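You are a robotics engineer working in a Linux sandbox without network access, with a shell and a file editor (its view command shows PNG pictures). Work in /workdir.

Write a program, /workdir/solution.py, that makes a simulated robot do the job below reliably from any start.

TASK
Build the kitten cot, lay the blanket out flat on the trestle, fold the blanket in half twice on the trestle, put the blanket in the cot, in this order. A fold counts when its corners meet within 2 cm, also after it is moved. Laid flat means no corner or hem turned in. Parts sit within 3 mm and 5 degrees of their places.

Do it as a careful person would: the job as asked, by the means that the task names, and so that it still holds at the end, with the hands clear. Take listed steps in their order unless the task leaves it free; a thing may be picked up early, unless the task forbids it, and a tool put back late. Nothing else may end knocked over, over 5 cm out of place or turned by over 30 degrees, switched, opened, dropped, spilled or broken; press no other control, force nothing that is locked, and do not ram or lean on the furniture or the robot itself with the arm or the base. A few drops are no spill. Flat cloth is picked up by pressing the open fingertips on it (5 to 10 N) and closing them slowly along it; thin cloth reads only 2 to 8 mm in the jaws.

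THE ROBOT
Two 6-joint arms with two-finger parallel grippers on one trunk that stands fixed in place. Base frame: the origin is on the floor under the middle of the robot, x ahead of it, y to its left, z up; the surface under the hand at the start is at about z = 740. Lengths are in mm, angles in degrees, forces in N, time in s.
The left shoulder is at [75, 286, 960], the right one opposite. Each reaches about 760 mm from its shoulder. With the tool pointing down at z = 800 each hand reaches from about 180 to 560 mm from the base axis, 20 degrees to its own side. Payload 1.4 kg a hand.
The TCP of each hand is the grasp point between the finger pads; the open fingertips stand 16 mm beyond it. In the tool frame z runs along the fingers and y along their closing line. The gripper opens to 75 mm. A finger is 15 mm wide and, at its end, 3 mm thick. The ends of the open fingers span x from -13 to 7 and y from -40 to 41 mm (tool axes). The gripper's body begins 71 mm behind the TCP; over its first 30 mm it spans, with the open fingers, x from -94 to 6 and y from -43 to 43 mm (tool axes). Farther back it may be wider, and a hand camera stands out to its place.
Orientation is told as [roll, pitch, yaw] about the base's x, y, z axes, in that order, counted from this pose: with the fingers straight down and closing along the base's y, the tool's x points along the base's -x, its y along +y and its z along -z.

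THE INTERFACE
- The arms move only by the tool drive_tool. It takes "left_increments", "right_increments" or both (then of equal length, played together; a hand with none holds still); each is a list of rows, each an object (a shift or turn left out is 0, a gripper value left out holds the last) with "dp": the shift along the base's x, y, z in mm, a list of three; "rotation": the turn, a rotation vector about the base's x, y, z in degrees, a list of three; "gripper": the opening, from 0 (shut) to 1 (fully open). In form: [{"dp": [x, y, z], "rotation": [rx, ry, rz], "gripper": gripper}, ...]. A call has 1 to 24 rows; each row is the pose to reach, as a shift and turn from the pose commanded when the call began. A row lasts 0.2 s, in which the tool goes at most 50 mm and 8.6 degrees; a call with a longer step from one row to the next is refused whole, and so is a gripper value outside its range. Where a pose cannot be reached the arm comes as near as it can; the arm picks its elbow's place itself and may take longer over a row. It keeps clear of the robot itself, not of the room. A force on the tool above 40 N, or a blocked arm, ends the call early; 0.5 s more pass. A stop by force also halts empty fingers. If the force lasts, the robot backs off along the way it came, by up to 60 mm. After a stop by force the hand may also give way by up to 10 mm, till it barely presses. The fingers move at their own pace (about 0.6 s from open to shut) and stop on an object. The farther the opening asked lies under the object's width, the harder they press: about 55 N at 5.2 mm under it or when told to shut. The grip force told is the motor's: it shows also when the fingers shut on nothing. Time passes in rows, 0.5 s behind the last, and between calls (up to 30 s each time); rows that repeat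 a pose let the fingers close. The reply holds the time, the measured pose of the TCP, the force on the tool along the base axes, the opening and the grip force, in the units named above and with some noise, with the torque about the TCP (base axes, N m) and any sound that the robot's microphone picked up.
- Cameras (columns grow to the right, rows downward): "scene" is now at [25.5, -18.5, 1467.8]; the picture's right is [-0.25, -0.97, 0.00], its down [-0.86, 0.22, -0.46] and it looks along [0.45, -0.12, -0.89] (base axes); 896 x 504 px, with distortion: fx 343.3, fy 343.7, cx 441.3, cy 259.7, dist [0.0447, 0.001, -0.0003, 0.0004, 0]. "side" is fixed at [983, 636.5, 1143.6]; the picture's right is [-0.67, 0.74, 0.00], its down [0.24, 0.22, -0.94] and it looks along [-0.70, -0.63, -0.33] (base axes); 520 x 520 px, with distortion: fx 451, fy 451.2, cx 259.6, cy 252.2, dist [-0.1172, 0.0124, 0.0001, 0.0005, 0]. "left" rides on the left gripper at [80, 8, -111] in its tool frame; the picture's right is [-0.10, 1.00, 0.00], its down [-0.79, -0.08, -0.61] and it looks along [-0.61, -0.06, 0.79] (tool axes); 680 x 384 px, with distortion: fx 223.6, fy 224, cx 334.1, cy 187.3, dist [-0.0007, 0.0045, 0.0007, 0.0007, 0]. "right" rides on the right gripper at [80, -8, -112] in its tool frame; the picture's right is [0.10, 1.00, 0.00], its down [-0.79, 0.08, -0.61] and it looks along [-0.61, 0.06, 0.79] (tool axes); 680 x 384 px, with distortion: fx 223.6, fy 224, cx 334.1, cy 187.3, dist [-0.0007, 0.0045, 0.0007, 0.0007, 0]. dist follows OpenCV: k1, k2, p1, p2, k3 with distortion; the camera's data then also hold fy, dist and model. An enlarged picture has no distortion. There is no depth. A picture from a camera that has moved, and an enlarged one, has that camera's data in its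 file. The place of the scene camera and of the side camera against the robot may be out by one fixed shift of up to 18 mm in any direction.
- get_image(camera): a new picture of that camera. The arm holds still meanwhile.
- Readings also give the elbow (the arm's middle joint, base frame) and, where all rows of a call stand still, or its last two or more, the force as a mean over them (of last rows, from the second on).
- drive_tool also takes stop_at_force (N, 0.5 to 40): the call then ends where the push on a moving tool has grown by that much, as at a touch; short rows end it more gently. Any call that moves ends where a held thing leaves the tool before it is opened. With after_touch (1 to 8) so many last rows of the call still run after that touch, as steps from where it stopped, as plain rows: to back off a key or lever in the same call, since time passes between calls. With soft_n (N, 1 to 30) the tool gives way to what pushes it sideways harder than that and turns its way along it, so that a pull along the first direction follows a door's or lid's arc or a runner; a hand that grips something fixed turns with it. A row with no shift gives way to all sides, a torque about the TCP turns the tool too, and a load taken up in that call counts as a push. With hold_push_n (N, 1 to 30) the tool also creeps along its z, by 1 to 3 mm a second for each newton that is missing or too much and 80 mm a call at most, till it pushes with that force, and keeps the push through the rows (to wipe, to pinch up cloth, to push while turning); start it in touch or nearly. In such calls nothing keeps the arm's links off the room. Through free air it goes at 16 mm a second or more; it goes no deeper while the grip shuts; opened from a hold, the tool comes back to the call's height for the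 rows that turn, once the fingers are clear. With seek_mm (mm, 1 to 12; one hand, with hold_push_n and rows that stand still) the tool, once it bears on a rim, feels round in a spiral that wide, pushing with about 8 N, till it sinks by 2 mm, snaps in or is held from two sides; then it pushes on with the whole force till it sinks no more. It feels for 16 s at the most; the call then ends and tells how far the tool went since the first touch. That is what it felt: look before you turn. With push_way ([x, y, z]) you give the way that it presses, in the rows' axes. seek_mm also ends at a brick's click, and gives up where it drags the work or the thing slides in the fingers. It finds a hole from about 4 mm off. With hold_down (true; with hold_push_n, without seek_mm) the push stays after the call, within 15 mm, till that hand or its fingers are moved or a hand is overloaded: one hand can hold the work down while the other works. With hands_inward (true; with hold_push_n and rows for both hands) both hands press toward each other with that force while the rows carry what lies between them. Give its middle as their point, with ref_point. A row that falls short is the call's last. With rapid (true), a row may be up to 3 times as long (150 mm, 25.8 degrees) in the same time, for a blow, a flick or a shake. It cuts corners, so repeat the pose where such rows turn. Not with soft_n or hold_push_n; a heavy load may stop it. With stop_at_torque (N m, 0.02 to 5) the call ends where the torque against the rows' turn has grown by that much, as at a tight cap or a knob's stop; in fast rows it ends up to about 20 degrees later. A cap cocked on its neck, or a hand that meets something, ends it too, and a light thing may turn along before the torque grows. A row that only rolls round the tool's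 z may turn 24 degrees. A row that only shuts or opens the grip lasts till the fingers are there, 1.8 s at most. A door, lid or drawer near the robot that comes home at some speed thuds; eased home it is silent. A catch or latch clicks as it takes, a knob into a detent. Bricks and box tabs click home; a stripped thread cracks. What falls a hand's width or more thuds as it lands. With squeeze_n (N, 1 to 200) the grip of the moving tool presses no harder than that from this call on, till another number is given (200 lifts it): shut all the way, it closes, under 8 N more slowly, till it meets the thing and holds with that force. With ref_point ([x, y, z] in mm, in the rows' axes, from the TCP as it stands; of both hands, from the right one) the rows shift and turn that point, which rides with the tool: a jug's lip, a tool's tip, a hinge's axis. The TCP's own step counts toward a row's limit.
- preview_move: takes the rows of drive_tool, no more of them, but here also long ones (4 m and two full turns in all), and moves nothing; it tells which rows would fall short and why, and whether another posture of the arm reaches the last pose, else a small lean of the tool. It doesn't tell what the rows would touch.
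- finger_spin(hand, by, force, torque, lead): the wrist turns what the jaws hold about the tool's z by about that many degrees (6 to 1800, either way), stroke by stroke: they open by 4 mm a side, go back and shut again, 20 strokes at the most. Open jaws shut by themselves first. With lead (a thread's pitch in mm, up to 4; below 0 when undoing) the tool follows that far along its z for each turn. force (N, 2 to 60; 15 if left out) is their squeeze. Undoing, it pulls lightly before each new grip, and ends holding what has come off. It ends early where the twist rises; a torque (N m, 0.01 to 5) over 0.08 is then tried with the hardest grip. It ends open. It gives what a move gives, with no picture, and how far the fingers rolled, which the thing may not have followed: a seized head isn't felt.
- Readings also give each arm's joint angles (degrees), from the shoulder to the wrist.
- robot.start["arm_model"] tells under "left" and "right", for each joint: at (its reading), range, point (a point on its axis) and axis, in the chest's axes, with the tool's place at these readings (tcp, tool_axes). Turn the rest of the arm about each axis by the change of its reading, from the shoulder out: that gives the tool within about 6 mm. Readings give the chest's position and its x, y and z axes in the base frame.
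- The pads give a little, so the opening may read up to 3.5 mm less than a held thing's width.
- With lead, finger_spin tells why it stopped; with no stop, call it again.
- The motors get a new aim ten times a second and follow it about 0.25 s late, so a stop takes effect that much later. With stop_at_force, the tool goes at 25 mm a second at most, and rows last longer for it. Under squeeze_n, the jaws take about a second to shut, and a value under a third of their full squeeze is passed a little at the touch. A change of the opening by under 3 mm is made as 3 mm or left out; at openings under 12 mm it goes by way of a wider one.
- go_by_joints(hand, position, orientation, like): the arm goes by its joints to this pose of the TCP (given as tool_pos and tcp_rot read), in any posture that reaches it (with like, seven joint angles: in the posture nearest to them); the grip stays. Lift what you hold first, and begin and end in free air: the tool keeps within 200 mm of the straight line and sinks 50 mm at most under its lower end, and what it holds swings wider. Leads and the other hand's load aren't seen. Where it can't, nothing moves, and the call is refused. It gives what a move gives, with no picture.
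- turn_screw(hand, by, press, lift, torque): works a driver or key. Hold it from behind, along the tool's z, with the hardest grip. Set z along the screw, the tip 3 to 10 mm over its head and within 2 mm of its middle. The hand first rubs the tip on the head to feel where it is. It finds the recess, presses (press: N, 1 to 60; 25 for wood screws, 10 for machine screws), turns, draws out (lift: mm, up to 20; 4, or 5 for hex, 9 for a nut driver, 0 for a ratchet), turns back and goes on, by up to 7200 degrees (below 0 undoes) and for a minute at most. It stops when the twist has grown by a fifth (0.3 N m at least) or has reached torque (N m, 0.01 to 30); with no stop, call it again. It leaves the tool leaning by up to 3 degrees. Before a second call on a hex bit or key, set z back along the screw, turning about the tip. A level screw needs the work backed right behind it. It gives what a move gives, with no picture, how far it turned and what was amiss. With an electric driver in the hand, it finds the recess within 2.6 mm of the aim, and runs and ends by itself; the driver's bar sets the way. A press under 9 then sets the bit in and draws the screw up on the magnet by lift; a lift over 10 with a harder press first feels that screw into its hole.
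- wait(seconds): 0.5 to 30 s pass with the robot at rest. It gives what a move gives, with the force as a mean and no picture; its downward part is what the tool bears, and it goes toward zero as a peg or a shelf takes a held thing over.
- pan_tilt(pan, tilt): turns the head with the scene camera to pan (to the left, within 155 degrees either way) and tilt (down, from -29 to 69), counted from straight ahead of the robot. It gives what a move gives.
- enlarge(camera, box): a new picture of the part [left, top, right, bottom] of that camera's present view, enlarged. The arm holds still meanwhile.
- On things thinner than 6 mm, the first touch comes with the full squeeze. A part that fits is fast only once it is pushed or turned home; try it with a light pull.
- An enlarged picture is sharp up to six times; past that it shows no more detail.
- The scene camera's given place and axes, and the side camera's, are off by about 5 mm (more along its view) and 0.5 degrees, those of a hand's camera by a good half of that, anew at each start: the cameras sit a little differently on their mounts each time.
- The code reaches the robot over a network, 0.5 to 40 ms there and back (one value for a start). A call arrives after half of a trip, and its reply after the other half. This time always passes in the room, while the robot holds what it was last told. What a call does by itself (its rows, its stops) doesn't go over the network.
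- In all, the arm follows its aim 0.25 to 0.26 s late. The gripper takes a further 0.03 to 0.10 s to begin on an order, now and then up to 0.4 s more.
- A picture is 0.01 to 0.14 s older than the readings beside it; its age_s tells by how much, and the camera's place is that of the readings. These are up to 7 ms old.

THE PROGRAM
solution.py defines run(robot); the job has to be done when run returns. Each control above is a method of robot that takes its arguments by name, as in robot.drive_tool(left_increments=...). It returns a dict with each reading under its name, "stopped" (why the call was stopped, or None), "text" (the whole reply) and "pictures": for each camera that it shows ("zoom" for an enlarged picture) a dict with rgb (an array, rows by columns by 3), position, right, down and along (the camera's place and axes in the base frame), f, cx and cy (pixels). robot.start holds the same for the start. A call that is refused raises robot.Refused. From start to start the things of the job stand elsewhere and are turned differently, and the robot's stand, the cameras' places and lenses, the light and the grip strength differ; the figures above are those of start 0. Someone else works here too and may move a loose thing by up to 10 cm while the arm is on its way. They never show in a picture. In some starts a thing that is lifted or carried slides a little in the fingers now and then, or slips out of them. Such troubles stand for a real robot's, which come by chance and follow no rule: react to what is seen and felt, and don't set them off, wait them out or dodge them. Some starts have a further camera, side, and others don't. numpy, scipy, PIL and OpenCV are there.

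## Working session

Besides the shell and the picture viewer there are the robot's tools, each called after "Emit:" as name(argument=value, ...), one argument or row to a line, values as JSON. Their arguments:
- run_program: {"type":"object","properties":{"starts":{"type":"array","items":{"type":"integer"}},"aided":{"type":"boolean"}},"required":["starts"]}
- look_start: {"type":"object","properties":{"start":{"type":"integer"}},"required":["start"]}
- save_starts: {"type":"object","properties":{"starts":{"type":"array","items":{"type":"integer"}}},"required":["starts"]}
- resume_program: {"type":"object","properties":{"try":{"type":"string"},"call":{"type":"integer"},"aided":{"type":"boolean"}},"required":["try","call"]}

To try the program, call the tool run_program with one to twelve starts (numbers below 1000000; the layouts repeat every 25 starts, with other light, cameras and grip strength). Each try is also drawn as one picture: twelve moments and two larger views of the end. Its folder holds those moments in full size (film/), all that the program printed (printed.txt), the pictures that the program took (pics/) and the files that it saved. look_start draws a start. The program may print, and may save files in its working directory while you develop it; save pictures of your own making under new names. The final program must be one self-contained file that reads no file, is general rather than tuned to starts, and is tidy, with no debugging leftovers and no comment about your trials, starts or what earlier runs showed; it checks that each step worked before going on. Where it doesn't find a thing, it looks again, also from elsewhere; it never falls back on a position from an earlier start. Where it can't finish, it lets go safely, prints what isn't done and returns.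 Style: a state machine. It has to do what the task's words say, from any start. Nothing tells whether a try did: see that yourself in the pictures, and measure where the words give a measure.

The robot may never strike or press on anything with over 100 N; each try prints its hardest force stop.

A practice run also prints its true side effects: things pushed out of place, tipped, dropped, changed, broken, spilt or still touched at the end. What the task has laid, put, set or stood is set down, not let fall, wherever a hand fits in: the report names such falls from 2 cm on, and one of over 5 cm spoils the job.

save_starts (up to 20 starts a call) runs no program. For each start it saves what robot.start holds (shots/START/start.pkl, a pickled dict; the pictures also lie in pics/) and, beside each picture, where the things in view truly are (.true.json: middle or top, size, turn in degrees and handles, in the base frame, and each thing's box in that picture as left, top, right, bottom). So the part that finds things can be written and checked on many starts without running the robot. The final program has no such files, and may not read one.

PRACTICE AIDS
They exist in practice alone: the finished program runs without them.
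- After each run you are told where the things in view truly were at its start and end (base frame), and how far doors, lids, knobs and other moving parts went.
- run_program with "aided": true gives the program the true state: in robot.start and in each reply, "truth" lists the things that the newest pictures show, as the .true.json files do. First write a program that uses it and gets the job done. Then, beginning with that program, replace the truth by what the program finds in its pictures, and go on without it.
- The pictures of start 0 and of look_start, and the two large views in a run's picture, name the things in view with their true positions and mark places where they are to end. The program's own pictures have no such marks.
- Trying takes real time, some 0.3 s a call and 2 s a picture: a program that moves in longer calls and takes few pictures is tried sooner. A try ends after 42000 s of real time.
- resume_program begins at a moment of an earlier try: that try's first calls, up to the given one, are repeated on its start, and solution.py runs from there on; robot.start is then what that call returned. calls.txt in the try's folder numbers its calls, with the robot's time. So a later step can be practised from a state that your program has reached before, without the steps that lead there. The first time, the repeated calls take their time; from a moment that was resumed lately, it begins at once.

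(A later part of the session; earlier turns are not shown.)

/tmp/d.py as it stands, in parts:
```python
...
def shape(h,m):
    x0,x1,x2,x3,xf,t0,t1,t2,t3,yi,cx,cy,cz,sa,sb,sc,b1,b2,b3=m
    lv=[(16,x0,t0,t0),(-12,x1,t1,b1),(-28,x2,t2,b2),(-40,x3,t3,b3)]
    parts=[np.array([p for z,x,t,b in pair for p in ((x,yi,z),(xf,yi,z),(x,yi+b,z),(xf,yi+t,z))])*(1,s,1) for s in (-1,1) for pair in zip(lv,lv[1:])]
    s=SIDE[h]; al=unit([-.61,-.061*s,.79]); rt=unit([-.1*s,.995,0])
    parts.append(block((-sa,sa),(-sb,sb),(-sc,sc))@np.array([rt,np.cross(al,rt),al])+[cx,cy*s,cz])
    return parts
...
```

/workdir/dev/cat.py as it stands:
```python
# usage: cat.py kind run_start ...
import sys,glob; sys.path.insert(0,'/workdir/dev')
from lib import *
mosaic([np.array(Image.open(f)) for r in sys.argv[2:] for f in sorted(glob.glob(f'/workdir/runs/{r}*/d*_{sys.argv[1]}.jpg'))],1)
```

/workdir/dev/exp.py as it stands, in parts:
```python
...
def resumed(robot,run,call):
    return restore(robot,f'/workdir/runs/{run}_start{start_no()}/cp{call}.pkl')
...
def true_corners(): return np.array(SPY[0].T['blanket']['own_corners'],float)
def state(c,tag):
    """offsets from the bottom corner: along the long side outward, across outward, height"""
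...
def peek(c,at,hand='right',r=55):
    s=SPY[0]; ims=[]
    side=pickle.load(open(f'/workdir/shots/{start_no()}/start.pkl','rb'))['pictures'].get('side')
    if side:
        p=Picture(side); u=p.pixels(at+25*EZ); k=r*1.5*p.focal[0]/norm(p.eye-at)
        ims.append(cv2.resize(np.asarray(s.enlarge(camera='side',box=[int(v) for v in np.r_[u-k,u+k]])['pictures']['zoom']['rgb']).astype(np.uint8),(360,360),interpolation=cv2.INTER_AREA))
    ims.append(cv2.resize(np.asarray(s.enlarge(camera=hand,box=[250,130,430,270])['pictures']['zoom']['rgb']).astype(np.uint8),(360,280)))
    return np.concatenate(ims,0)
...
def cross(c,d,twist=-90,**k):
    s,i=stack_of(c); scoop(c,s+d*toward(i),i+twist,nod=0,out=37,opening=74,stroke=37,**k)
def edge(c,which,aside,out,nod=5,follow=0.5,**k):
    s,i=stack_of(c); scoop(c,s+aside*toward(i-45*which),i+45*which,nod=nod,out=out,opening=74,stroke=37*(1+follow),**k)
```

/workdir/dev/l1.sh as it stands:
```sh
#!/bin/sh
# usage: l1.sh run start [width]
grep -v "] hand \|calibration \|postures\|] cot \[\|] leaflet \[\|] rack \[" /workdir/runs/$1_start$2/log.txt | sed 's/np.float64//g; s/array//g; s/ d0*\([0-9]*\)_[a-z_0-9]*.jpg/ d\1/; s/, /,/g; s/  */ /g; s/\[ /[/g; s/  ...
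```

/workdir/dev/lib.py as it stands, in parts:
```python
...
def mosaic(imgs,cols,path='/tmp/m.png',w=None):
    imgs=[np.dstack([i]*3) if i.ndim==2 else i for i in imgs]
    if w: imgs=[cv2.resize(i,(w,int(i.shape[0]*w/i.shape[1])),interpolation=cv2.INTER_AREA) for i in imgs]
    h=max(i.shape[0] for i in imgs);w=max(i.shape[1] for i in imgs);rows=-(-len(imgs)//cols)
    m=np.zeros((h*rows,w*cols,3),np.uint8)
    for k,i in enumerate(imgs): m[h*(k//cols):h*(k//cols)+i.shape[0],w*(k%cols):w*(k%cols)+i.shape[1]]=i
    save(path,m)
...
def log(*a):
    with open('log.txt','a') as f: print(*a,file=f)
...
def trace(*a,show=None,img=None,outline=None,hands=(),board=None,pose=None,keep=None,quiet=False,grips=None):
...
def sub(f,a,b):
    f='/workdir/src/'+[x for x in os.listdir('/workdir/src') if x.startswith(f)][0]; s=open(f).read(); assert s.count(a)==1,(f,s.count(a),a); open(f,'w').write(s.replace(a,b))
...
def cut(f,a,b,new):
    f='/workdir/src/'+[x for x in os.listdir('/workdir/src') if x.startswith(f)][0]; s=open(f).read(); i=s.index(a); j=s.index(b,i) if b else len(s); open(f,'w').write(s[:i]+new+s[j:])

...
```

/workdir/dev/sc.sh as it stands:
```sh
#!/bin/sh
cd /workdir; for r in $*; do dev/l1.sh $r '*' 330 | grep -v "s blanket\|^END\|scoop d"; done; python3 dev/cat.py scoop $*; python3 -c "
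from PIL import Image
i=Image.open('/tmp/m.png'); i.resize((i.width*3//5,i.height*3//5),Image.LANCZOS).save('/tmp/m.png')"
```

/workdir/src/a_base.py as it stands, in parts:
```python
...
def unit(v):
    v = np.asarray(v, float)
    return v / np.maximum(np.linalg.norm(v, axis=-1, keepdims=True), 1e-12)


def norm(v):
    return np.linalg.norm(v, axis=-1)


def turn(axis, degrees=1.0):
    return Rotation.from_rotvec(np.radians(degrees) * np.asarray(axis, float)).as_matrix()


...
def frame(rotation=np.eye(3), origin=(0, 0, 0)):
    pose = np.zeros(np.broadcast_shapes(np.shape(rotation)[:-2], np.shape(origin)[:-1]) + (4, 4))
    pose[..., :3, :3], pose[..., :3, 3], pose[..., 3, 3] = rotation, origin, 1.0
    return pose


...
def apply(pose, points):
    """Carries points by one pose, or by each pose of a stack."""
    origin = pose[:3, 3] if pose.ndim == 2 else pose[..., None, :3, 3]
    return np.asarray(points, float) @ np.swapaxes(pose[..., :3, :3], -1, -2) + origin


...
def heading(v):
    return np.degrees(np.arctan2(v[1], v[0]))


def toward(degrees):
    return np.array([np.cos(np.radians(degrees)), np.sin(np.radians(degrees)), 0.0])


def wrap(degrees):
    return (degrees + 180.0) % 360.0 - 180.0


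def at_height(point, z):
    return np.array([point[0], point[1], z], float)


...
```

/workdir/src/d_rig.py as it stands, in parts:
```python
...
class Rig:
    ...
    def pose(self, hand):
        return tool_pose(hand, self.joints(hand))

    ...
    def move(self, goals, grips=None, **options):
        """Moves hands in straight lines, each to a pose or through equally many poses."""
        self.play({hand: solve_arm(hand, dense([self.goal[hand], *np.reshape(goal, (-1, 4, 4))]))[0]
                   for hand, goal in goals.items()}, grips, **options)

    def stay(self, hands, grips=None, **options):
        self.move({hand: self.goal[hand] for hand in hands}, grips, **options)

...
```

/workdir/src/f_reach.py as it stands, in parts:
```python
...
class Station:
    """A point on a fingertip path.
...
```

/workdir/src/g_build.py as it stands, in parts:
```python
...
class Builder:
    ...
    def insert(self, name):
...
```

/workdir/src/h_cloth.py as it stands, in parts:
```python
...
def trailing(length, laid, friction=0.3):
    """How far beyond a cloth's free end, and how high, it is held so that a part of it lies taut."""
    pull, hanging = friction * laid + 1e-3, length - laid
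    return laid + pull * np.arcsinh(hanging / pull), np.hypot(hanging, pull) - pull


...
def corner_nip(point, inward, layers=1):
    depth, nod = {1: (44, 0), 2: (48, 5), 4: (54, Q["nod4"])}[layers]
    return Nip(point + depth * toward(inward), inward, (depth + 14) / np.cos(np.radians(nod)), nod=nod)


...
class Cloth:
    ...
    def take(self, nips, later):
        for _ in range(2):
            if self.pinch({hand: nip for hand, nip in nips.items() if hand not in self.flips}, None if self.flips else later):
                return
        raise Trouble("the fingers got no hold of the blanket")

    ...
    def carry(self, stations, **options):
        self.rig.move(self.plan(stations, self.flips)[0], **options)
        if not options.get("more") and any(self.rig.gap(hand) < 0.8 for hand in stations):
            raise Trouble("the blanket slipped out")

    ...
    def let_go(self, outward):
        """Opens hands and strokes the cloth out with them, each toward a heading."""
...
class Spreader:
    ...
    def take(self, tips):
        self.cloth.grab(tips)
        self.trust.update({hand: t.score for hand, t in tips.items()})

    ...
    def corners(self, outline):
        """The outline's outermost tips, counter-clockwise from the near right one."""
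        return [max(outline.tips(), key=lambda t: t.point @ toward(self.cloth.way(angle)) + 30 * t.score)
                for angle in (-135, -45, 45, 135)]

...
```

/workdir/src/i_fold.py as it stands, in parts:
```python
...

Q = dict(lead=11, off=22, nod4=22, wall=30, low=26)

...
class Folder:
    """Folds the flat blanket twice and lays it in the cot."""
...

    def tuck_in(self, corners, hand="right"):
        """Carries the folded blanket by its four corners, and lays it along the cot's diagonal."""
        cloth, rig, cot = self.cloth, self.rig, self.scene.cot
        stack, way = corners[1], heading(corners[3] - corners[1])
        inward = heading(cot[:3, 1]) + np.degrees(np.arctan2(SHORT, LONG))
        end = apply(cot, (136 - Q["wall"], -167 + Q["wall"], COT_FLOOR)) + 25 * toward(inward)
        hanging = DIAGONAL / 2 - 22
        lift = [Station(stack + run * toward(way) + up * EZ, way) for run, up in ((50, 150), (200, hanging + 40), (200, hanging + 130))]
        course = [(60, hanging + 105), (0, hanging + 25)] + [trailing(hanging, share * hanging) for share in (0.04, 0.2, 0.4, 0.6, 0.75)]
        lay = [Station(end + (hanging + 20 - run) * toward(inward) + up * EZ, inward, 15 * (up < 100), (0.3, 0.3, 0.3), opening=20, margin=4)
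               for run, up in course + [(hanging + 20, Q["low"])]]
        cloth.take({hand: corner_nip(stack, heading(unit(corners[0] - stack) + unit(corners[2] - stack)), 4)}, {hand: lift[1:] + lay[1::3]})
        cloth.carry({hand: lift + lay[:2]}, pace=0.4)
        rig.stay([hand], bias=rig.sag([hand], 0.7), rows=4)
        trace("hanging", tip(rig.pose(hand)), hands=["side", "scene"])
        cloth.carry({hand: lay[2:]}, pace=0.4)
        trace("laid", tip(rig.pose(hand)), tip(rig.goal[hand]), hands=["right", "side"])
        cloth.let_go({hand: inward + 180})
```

View /tmp/m.png

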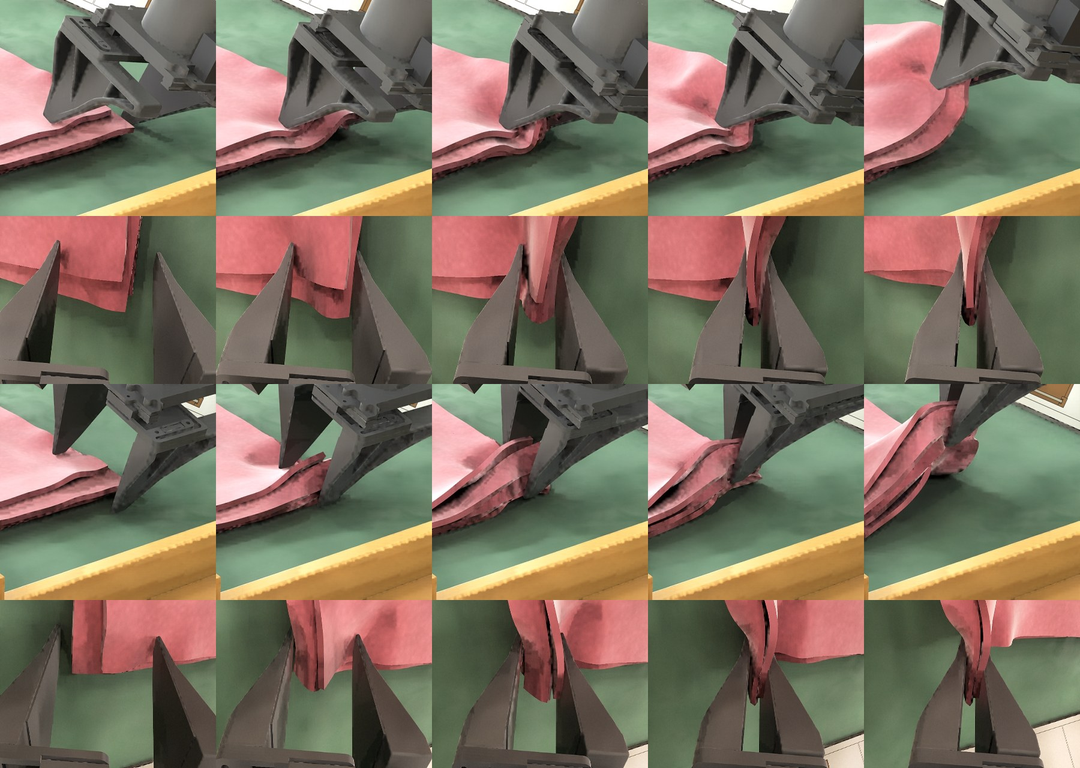

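```bash
cd /workdir && python3 - <<'EOF'
import sys; sys.path.insert(0,'dev')
from lib import *
cut('i','    def tuck_in',None,'''    def tuck_in(self, corners, hand="right"):
        """Carries the folded blanket by its four corners, and lays it along the cot's diagonal."""
        cloth, rig, cot = self.cloth, self.rig, self.scene.cot
        stack, way = corners[1], heading(corners[3] - corners[1])
        along, across = unit(corners[[0, 2]] - stack)[::Q["edge"]]
        nip = Nip(stack + Q["aside"] * along + (36 - Q["out"]) * across, heading(across), 37, 37, nod=Q["nod4"])
        slant = wrap(nip.closing - way)
        inward = heading(cot[:3, 1]) + np.degrees(np.arctan2(SHORT, LONG))
        closing = inward + slant
        end = apply(cot, (136 - Q["side"], -167 + Q["wall"], COT_FLOOR)) + turn(EZ, inward - way) @ (Q["aside"] * along + Q["held"] * across)
        hanging = DIAGONAL / 2 - 45
        lift = [Station(nip.point + run * toward(way) + up * EZ, way + slant * (up < 200)) for run, up in ((30, 150), (170, hanging + 40), (170, hanging + 130))]
        course = [(60, hanging + 105), (0, hanging + 25)] + [trailing(hanging, share * hanging) for share in (0.04, 0.2, 0.4, 0.6, 0.75)]
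        lay = [Station(end + (hanging + 20 - run) * toward(inward) + up * EZ, inward + slant * np.clip(1.3 - up / 200, 0, 1), Q["last"] * (up < 100),
                       (0.5, 0.3, 0.3), opening=20, margin=4) for run, up in course + [(hanging + 20, Q["low"])]]
        cloth.take({hand: nip}, {hand: lift[1:] + lay[1::3]})
        cloth.carry({hand: lift + lay[:2]}, pace=0.4)
        rig.stay([hand], bias=rig.sag([hand], 0.7), rows=4)
        trace("hanging", tip(rig.pose(hand)), hands=["side", "scene"])
        cloth.carry({hand: lay[2:]}, pace=0.4)
        trace("laid", tip(rig.pose(hand)), tip(rig.goal[hand]), hands=["right", "side"])
        cloth.let_go({hand: closing + 180})
''')
sub('i','nod4=22, wall=30, low=26','nod4=16, wall=30, side=38, low=26, edge=1, aside=28, out=5, held=50, last=15')
sub('h','''{1: (44, 0), 2: (48, 5), 4: (54, Q["nod4"])}''','''{1: (44, 0), 2: (48, 5)}''')
EOF
cat >> dev/exp.py <<'EOF'
def tuck(robot,run='025',cp=37,**k):
    g,sc,b,c,home=resumed(robot,run,cp); Q.update(k); F=Folder(c); F.tuck_in(F.corners()); state(c,'COT')
EOF
cat > dev/queue.txt <<'EOF'
tuck(robot)
tuck(robot,edge=-1,aside=38,out=6)
EOF
cat > dev/tk.py <<'EOF'
import sys,glob,os; sys.path.insert(0,'/workdir/dev')
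from lib import *
rows=[]
for r in sys.argv[1:]:
  for d in sorted(glob.glob(f'/workdir/runs/{r}'+('' if '_' in r else '_*'))):
    os.system(f"/workdir/dev/l1.sh {r[:3]} {d.split('start')[1]} 260 | grep -v 's blanket\\|^END\\|zoom d'")
    fs=[x for k in ('pinched','hanging','laid','blanket','zoom') for x in sorted(glob.glob(f'{d}/d*_{k}.jpg'))[-1:]]
    ims=[np.array(Image.open(f)) for f in fs]; ims=[i[:,:575 if 'laid' in f else 506] if ('laid' in f or 'hang' in f) else i for i,f in zip(ims,fs)]
    rows.append(np.concatenate([cv2.resize(i,(i.shape[1]*270//i.shape[0],270),interpolation=cv2.INTER_AREA) for i in ims],1))
mosaic(rows,1)
EOF
```

```text
(no output)
```

Emit:
resume_program(
  try="025_start1",
  call=114,
  aided=true,
)

```text
start 1: the program ran to its end; ended at 275 s after 20 calls; force stops 0; side effects: none; picture: runs/038_start1/film.png
truly, at the start (base frame, mm): headboard middle [470.0, 336.0, 820.0], turned 25.0 degrees; footboard middle [492.0, 290.0, 781.0], turned 25.0 degrees; blanket middle [458.0, -65.0, 763.0], its own corners [[430.0, 16.0, 743.0], [577.0, 16.0, 752.0], [407.0, -172.0, 749.0], [282.0, -104.0, 743.0]], 25% lying open; trestle top [580.0, -50.0, 740.0], turned -90.0 degrees; cot top [435.0, -470.0, 768.0], turned -90.0 degrees; board rack middle [481.0, 313.0, 753.0], turned 25.0 degrees; kitten cot middle [435.0, -470.0, 782.0], turned -90.0 degrees
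truly, at the end (base frame, mm): headboard middle [470.0, 336.0, 820.0], turned 25.0 degrees; footboard middle [492.0, 290.0, 781.0], turned 25.0 degrees; blanket middle [434.0, -499.0, 783.0], its own corners [[325.0, -601.0, 787.0], [305.0, -603.0, 773.0], [313.0, -601.0, 771.0], [340.0, -601.0, 771.0]], 24% lying open; trestle top [580.0, -50.0, 740.0], turned -90.0 degrees; cot top [441.0, -517.0, 768.0], turned -91.0 degrees; kitten cot middle [441.0, -517.0, 782.0], turned -91.0 degrees
```

Emit:
resume_program(
  try="025_start1",
  call=114,
  aided=true,
)

```text
start 1: the program ran to its end; ended at 281 s after 22 calls; force stops 0; side effects: none; picture: runs/039_start1/film.png
truly, at the start (base frame, mm): headboard middle [470.0, 336.0, 820.0], turned 25.0 degrees; footboard middle [492.0, 290.0, 781.0], turned 25.0 degrees; blanket middle [458.0, -65.0, 763.0], its own corners [[430.0, 16.0, 743.0], [577.0, 16.0, 752.0], [407.0, -172.0, 749.0], [282.0, -104.0, 743.0]], 25% lying open; trestle top [580.0, -50.0, 740.0], turned -90.0 degrees; cot top [435.0, -470.0, 768.0], turned -90.0 degrees; board rack middle [481.0, 313.0, 753.0], turned 25.0 degrees; kitten cot middle [435.0, -470.0, 782.0], turned -90.0 degrees
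truly, at the end (base frame, mm): headboard middle [470.0, 336.0, 820.0], turned 25.0 degrees; footboard middle [492.0, 290.0, 781.0], turned 25.0 degrees; blanket middle [438.0, -516.0, 786.0], its own corners [[324.0, -609.0, 790.0], [308.0, -609.0, 772.0], [319.0, -613.0, 771.0], [343.0, -612.0, 771.0]], 23% lying open; trestle top [580.0, -50.0, 740.0], turned -90.0 degrees; cot top [441.0, -517.0, 768.0], turned -91.0 degrees; kitten cot middle [441.0, -517.0, 782.0], turned -91.0 degrees
```

```bash
cd /workdir && python3 dev/tk.py 038 039
```

```text
BEGIN Sun Jan 3 13:50:52 2027 tuck(robot)
5 246s pressed [(([-0.2,-1.5,-1.4]),([0.1, 0.3,-1.]))] 
7 251s pinched [44,16,8,0.5,0,12,5] [('r',8.3,([-3, 3,42]))] CORNER [[-8,-9,4],[-8,-9,7],[-13,-13,18],[-11,-9,35]] d2
12 265s hanging [595.6 -403.9 1066.9] TRUE [[578,-422,1100],[585,-426,1087],[591,-421,1076],[593,-422,1073]] 0.09 d3
15 271s laid [358.4 -579.9 796.7] [352.7 -577.6 794.] TRUE [[358,-607,824],[356,-604,811],[359,-596,800],[360,-596,796]] 0.22 d4
FOLDCOT [200 303 198 253] [27,-4,31] [35,-4,33] [15,-2,47] max 35
BEGIN Sun Jan 3 13:53:25 2027 tuck(robot,edge=-1,aside=38,out=6)
5 248s pressed [(([0.2, 0.5,-0.7]),([-0.2, 0.4,-0.9]))] 
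 # 6 drive_tool 256.1 ['stopped in row 7 (right hand): the held thing left the tool; the commanded pose is now the measured one']
7 256s stand left True ((0.0),(0.10000000000000021)) 
8 257s stand right True ((2.0518284528683037),(0.39228620312590023)) 
9 257s pinched [44,16,8,0.5,0,12,5] [('r',15.7,([-9, 3,13]))] CORNER [[-4,15,0],[-5,26,5],[-8,37,14],[-5,18,44]] d2
14 271s hanging [583.1 -382.8 1065.6] TRUE [[561,-382,1105],[551,-373,1073],[565,-375,1066],[575,-384,1062]] 0.09 d3
17 277s laid [349.9 -561.6 797.4] [342.7 -555.3 794.] TRUE [[357,-572,839],[329,-582,818],[335,-572,807],[345,-571,795]] 0.21 d4
FOLDCOT [208 233 226 288] [24,1,31] [35,-4,32] [19,-3,50] max 35
```

View /tmp/m.png

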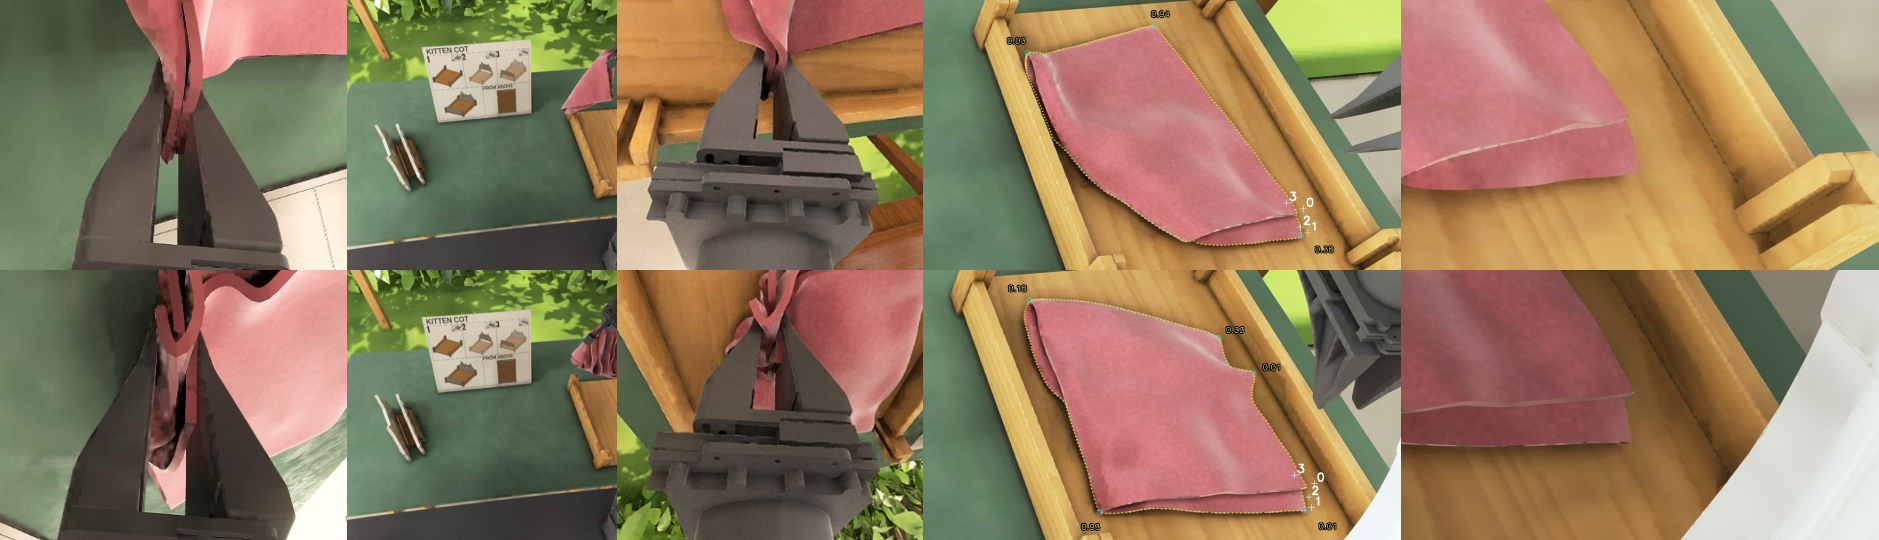

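```bash
cd /workdir && python3 - <<'EOF'
import sys; sys.path.insert(0,'dev')
from lib import *
sub('i','''        slant = wrap(nip.closing - way)
        inward = heading(cot[:3, 1]) + np.degrees(np.arctan2(SHORT, LONG))
''','''        way = heading(corners.mean(0) - nip.point)
        slant = wrap(nip.closing - way)
        inward = heading(cot[:3, 1]) + way - heading(corners[2] - stack)
''')
sub('i','''hanging = DIAGONAL / 2 - 45''','''hanging = 2 * norm(corners.mean(0) - nip.point) + 15''')
EOF
cat > dev/queue.txt <<'EOF'
tuck(robot,aside=95)
tuck(robot,edge=-1,aside=125,out=6)
EOF
```

```text
(no output)
```

Emit:
resume_program(
  try="025_start1",
  call=114,
  aided=true,
)

```text
start 1: the program ran to its end; ended at 279 s after 19 calls; force stops 0; side effects: none; picture: runs/040_start1/film.png
truly, at the start (base frame, mm): headboard middle [470.0, 336.0, 820.0], turned 25.0 degrees; footboard middle [492.0, 290.0, 781.0], turned 25.0 degrees; blanket middle [458.0, -65.0, 763.0], its own corners [[430.0, 16.0, 743.0], [577.0, 16.0, 752.0], [407.0, -172.0, 749.0], [282.0, -104.0, 743.0]], 25% lying open; trestle top [580.0, -50.0, 740.0], turned -90.0 degrees; cot top [435.0, -470.0, 768.0], turned -90.0 degrees; board rack middle [481.0, 313.0, 753.0], turned 25.0 degrees; kitten cot middle [435.0, -470.0, 782.0], turned -90.0 degrees
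truly, at the end (base frame, mm): headboard middle [470.0, 336.0, 820.0], turned 25.0 degrees; footboard middle [492.0, 290.0, 781.0], turned 25.0 degrees; blanket middle [450.0, -497.0, 786.0], its own corners [[336.0, -587.0, 784.0], [324.0, -589.0, 771.0], [336.0, -592.0, 771.0], [345.0, -534.0, 771.0]], 23% lying open; trestle top [580.0, -50.0, 740.0], turned -90.0 degrees; cot top [441.0, -517.0, 768.0], turned -91.0 degrees; kitten cot middle [441.0, -517.0, 782.0], turned -91.0 degrees
```

Emit:
resume_program(
  try="025_start1",
  call=114,
  aided=true,
)

```text
start 1: the program ran to its end; ended at 272 s after 18 calls; force stops 0; side effects: none; picture: runs/041_start1/film.png
truly, at the start (base frame, mm): headboard middle [470.0, 336.0, 820.0], turned 25.0 degrees; footboard middle [492.0, 290.0, 781.0], turned 25.0 degrees; blanket middle [458.0, -65.0, 763.0], its own corners [[430.0, 16.0, 743.0], [577.0, 16.0, 752.0], [407.0, -172.0, 749.0], [282.0, -104.0, 743.0]], 25% lying open; trestle top [580.0, -50.0, 740.0], turned -90.0 degrees; cot top [435.0, -470.0, 768.0], turned -90.0 degrees; board rack middle [481.0, 313.0, 753.0], turned 25.0 degrees; kitten cot middle [435.0, -470.0, 782.0], turned -90.0 degrees
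truly, at the end (base frame, mm): headboard middle [470.0, 336.0, 820.0], turned 25.0 degrees; footboard middle [492.0, 290.0, 781.0], turned 25.0 degrees; blanket middle [433.0, -500.0, 785.0], its own corners [[334.0, -594.0, 779.0], [311.0, -585.0, 775.0], [316.0, -591.0, 771.0], [404.0, -555.0, 771.0]], 22% lying open; trestle top [580.0, -50.0, 740.0], turned -90.0 degrees; cot top [441.0, -517.0, 768.0], turned -91.0 degrees; kitten cot middle [441.0, -517.0, 782.0], turned -91.0 degrees
```

```bash
cd /workdir && python3 dev/tk.py 040 041
```

```text
BEGIN Sun Jan 3 13:57:21 2027 tuck(robot,aside=95)
5 246s pressed [(([2. ,-2. ,-0.9]),([-0.1, 0.3,-1.]))] 
7 256s pinched [44,16,8,0.5,0,12,5] [('r',9.3,([0, 5,43]))] CORNER [[-43,-50,-38]] d2
12 270s hanging [596.9 -492.6 1006.8] TRUE [[579,-569,1051],[556,-563,1012],[557,-569,1000],[533,-507,985]] 0.09 d3
14 275s laid [375.3 -512.7 799.3] [355.9 -509.2 794.] TRUE [[377,-595,831],[349,-585,805],[339,-581,784],[349,-538,774]] 0.21 d4
FOLDCOT [177 261 221 268] [13,57,31] [25,53,31] [13,52,44] max 58
BEGIN Sun Jan 3 14:00:28 2027 tuck(robot,edge=-1,aside=125,out=6)
5 248s pressed [(([1.1,-0.7,-0.2]),([-0.2, 0.5,-0.9]))] 
7 253s pinched [44,16,8,0.5,0,12,5] [('r',12.2,([-2, 2,41]))] CORNER [[-33,88,1],[-36,78,-38]] d2
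11 265s hanging [459.5 -376.3 951.9] TRUE [[396,-426,977],[423,-440,937],[438,-441,935],[448,-432,923]] 0.09 d3
13 269s laid [430.6 -551.4 796.2] [428.2 -555. 794.] TRUE [[366,-582,799],[337,-581,774],[344,-587,771],[403,-556,771]] 0.20 d4
FOLDCOT [220 287 203 212] [90,31,31] [95,25,35] [72,35,39] max 97
```

View /tmp/m.png

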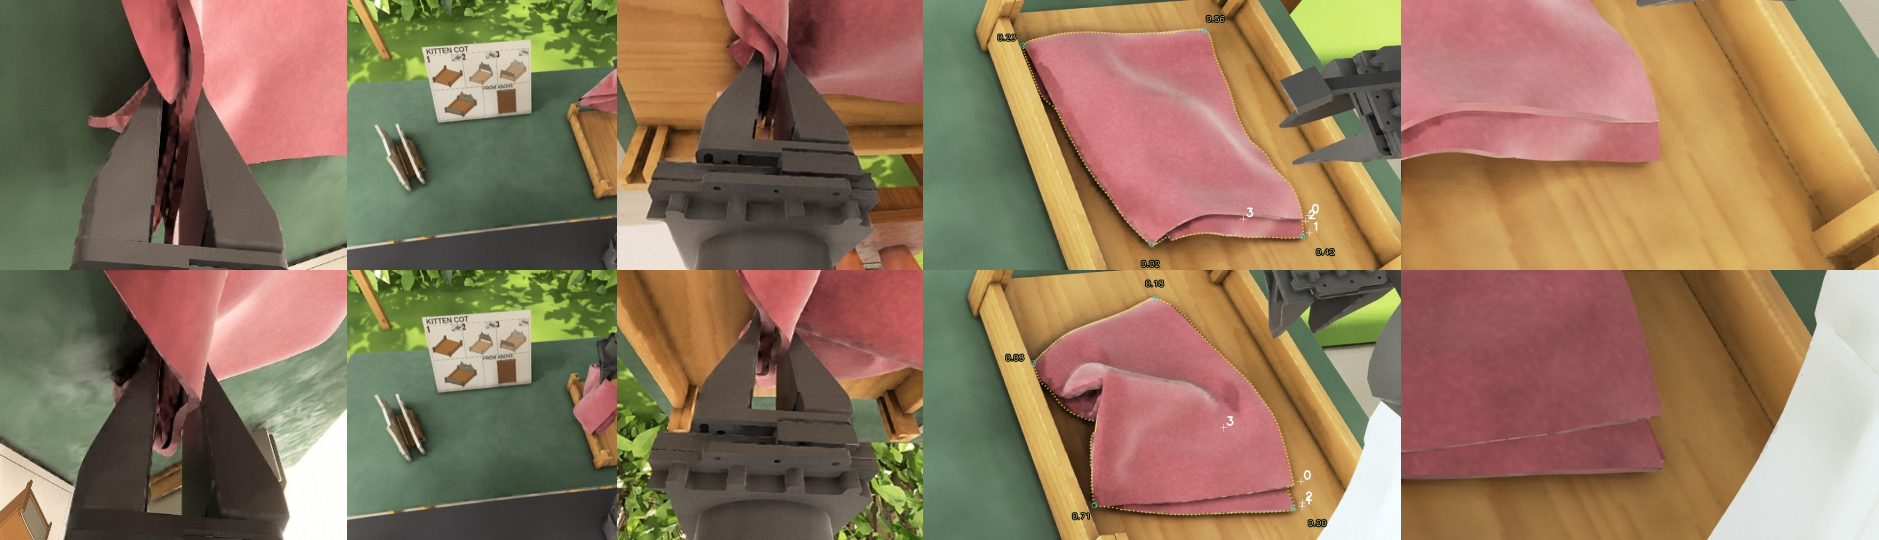

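```bash
cd /workdir && cat >> dev/exp.py <<'EOF'
def release(c,closing,steps,hand='right'):
    rig=c.rig; ims=[]; p0=at_height(tip(rig.goal[hand]),740); G=rig.goal[hand].copy(); A=turn(EZ,closing)
    for out,up,nod,gap in steps:
        R=turn(np.cross(toward(closing),EZ),nod)@G[:3,:3]
        rig.move({hand:frame(R,p0-out*toward(closing)+up*EZ-R@TIP)},{hand:(rig.opening[hand],gap)},pace=0.4,rows=4)
        if up<70: ims.append(peek(c,p0,hand,70))
        log('rel',(out,up,nod,gap),'tip',((tip(rig.pose(hand))-p0)@A).round(),'C',((true_corners()[c.ids][[1,0,3,2]]-p0)@A).astype(int).tolist())
    trace('scoop',img=np.concatenate(ims,1)); c.flips={}; state(c,'2')
EOF
cat > dev/queue.txt <<'EOF'
g,sc,b,c,home=resumed(robot,'025',37); edge(c,-1,28,4,16,0,see=False); release(c,90,[(0,26,0,0),(10,26,0,30),(25,26,0,30),(25,65,0,30),(25,120,0,30)])
g,sc,b,c,home=resumed(robot,'025',37); edge(c,-1,28,4,16,0,see=False); release(c,90,[(40,35,30,0),(45,40,30,30),(65,45,30,40),(85,65,30,40),(85,120,30,30)])
EOF
```

```text
(no output)
```

Emit:
resume_program(
  try="025_start1",
  call=114,
  aided=true,
)

```text
start 1: the program ran to its end; ended at 254 s after 23 calls; force stops 0; side effects: none; picture: runs/042_start1/film.png
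truly, at the start (base frame, mm): headboard middle [470.0, 336.0, 820.0], turned 25.0 degrees; footboard middle [492.0, 290.0, 781.0], turned 25.0 degrees; blanket middle [458.0, -65.0, 763.0], its own corners [[430.0, 16.0, 743.0], [577.0, 16.0, 752.0], [407.0, -172.0, 749.0], [282.0, -104.0, 743.0]], 25% lying open; trestle top [580.0, -50.0, 740.0], turned -90.0 degrees; cot top [435.0, -470.0, 768.0], turned -90.0 degrees; board rack middle [481.0, 313.0, 753.0], turned 25.0 degrees; kitten cot middle [435.0, -470.0, 782.0], turned -90.0 degrees
truly, at the end (base frame, mm): headboard middle [470.0, 336.0, 820.0], turned 25.0 degrees; footboard middle [492.0, 290.0, 781.0], turned 25.0 degrees; blanket middle [438.0, -125.0, 751.0], its own corners [[517.0, -250.0, 761.0], [521.0, -267.0, 746.0], [523.0, -260.0, 743.0], [529.0, -241.0, 743.0]], 26% lying open; trestle top [580.0, -50.0, 740.0], turned -90.0 degrees; cot top [441.0, -517.0, 768.0], turned -91.0 degrees; cot leaflet middle [759.0, -4.0, 873.0], turned -89.0 degrees; board rack middle [481.0, 313.0, 753.0], turned 25.0 degrees; kitten cot middle [441.0, -517.0, 782.0], turned -91.0 degrees
```

Emit:
resume_program(
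  try="025_start1",
  call=114,
  aided=true,
)

```text
start 1: the program ran to its end; ended at 256 s after 23 calls; force stops 0; side effects: none; picture: runs/043_start1/film.png
truly, at the start (base frame, mm): headboard middle [470.0, 336.0, 820.0], turned 25.0 degrees; footboard middle [492.0, 290.0, 781.0], turned 25.0 degrees; blanket middle [458.0, -65.0, 763.0], its own corners [[430.0, 16.0, 743.0], [577.0, 16.0, 752.0], [407.0, -172.0, 749.0], [282.0, -104.0, 743.0]], 25% lying open; trestle top [580.0, -50.0, 740.0], turned -90.0 degrees; cot top [435.0, -470.0, 768.0], turned -90.0 degrees; board rack middle [481.0, 313.0, 753.0], turned 25.0 degrees; kitten cot middle [435.0, -470.0, 782.0], turned -90.0 degrees
truly, at the end (base frame, mm): headboard middle [470.0, 336.0, 820.0], turned 25.0 degrees; footboard middle [492.0, 290.0, 781.0], turned 25.0 degrees; blanket middle [444.0, -150.0, 751.0], its own corners [[520.0, -277.0, 761.0], [521.0, -294.0, 745.0], [524.0, -288.0, 743.0], [529.0, -270.0, 743.0]], 26% lying open; trestle top [580.0, -50.0, 740.0], turned -90.0 degrees; cot top [441.0, -517.0, 768.0], turned -91.0 degrees; cot leaflet middle [759.0, -4.0, 873.0], turned -89.0 degrees; board rack middle [481.0, 313.0, 753.0], turned 25.0 degrees; kitten cot middle [441.0, -517.0, 782.0], turned -91.0 degrees
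```

```bash
cd /workdir && dev/sc.sh 042 043; cp /tmp/m.png /tmp/m2.png; python3 dev/tk.py 021
```

```text
BEGIN Sun Jan 3 14:03:13 2027 g,sc,b,c,home=resumed(robot,'025',37); edge(c,-1,28,4,16,0,see=False); release(c,90,[(0,26,0,0),(10,26,0,30),(25,26,0,30),(25,65,0,30),(25,120,0,30)])
way -4.263256414560601e-14 [0. 0.3 -1.]
pressed gap 74.2 outer [-3. 3. -5.] nod 15 C [[22,-22,7],[12,-22,12],[3,-18,17],[25,-14,26]]
closing gap 9.3 outer [36. 4. 4.] nod 17 C [[-6,-20,6],[-6,-21,8],[-9,-17,21],[-8,-13,40]]
lifted gap 9.0 outer [35. 4. 38.] nod 17 C [[-6,-19,2],[-6,-19,5],[-9,-16,18],[-8,-12,37]]
rel (0,26,0,0) tip [2. 1. 28.] C [[-8,-18,30],[-8,-18,32],[-11,-15,45],[-10,-11,64]]
rel (10,26,0,30) tip [-9. 1. 23.] C [[-34,-24,6],[-28,-18,29],[-28,-13,43],[-17,-5,62]]
rel (25,26,0,30) tip [-24. 1. 23.] C [[-40,-23,5],[-43,-19,29],[-42,-14,45],[-28,-5,62]]
rel (25,65,0,30) tip [-24. 5. 57.] C [[-45,-22,5],[-43,-14,61],[-43,-4,79],[-26,5,92]]
rel (25,120,0,30) tip [-23. 2. 114.] C [[-47,-23,3],[-66,-17,3],[-73,-15,6],[-56,-11,21]]
FOLD2 [198 276 210 260] [19,-5,3] [26,-6,6] [10,-11,21] max 27
23 254s zoom d5
BEGIN Sun Jan 3 14:04:33 2027 g,sc,b,c,home=resumed(robot,'025',37); edge(c,-1,28,4,16,0,see=False); release(c,90,[(40,35,30,0),(45,40,30,30),(65,45,30,40),(85,65,30,40),(85,120,30,30)])
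way 5.684341886080802e-14 [0. 0.3 -1.]
pressed gap 74.2 outer [-3. 3. -4.] nod 15 C [[23,-21,7],[12,-22,12],[3,-18,17],[25,-13,25]]
closing gap 9.0 outer [35. 1. 5.] nod 17 C [[-7,-20,6],[-5,-19,8],[-9,-16,22],[-8,-11,40]]
lifted gap 8.6 outer [35. 3. 39.] nod 17 C [[-7,-18,2],[-6,-18,3],[-9,-15,18],[-8,-10,36]]
rel (40,35,30,0) tip [-43. 2. 31.] C [[-50,-19,32],[-51,-18,33],[-62,-15,46],[-68,-10,61]]
rel (45,40,30,30) tip [-47. 2. 37.] C [[-59,-18,31],[-64,-18,35],[-72,-13,50],[-63,-4,70]]
rel (65,45,30,40) tip [-65. 1. 44.] C [[-76,-23,3],[-83,-16,38],[-91,-11,46],[-72,-12,47]]
rel (85,65,30,40) tip [-83. 1. 64.] C [[-75,-23,3],[-93,-18,3],[-99,-15,5],[-82,-14,21]]
rel (85,120,30,30) tip [-85. 1. 114.] C [[-75,-23,3],[-93,-18,3],[-99,-15,5],[-82,-14,21]]
FOLD2 [199 276 209 261] [18,-3,3] [25,-5,5] [8,-8,21] max 25
23 256s zoom d5
BEGIN Sun Jan 3 12:50:10 2027
STATE [206 260 201 285] [[0,6,19],[-8,-21,8],[6,6,8],[0,7,3]] max 31
7 251s stroke 3 [317.4 -171.9 752.2] [2.2 -15.5 -0.1] TRUE [[286,-236,760],[280,-264,748],[293,-235,748],[287,-235,743]] 0.28 d2
FOLD stroke [207 258 201 288] [[-2,6,18],[-5,-20,8],[7,7,8],[1,7,3]] max 30
13 266s pressed [(([1.5,-3.8,13.8]),([0.4,-0.4,-0.9])),(([2.4,-1.1, 8.4]),([-0.1, 0.2,-1.]))] 
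16 275s pinched [44,16,8,0.5,0,12,5] [('l',6.4,([-11, -2, 34])),('r',5.4,([6,-8,36]))] CORNER [[-5,-1,17],[-10,-17,3],[-11,0,-19],[-17,3,-24]] CORNER [[83,119,1]] d4
18 279s hanging TRUE [[302,-104,1042],[314,-120,1032],[294,-237,755],[287,-237,750]] 0.21 d5
23 290s laid [([306,-223, 768]),([461,-228, 762])] TRUE [[312,-224,787],[322,-241,774],[301,-268,753],[295,-268,748]] 0.26 d6
FOLD move2 [223 253 192 270] [[-21,24,24],[0,-9,21],[13,-7,10],[7,-8,5]] max 46
28 302s pressed [(([1.5,-0.6, 7.2]),([0.2, 0.1,-1.]))] 
30 306s pinched [44,16,8,0.5,0,12,5] [('r',6.4,([-10, -7, 41]))] CORNER [[-8,-5,4],[-9,-8,13],[-11,6,27],[-5,34,24]] d8
32 311s hanging TRUE [[360,-104,1086],[379,-127,1090],[397,-130,1082],[400,-125,1076]] 0.09 d9
39 328s laid [([20, 531,1051]),([321,-238, 770])] TRUE [[295,-215,799],[312,-238,799],[322,-248,784],[320,-247,776]] 0.24 d10
FOLD move1 [203 270 225 239] [[-24,20,6],[-7,-8,13],[14,-7,9],[17,-3,3]] max 47
 # 44 drive_tool 338.2 ['stops so far: 1,the hardest at 40 N','stopped in row 3 (right hand): the force on the tool passed its limit at 40 N (the readings are from after the stop); the commanded pose is now the measured one']
 # 45 go_by_joints 338.9 ['stops so far: 1,the hardest at 40 N']
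45 338s stand left True ((0.0),(0.0)) 
 # 46 go_by_joints 339.6 ['stops so far: 1,the hardest at 40 N']
46 339s stand right True ((0.22360679774997896),(0.0)) 
TROUBLE stopped in row 3 (right hand): the force on the tool passed its limit at 40 N (the readings are from after the stop); the commanded pose is now the me [('move1',97),('take',43),('pinch',101),('stay',157),('move',153),('play',115),('_send',138)]
 # 47 drive_tool 345.6 ['stops so far: 1,the hardest at 40 N']
 # 48 drive_tool 349.8 ['stops so far: 1,the hardest at 40 N']
FOLD move1 [206 267 223 242] [[-25,19,6],[-6,-9,9],[13,-6,9],[17,-3,3]] max 48
```

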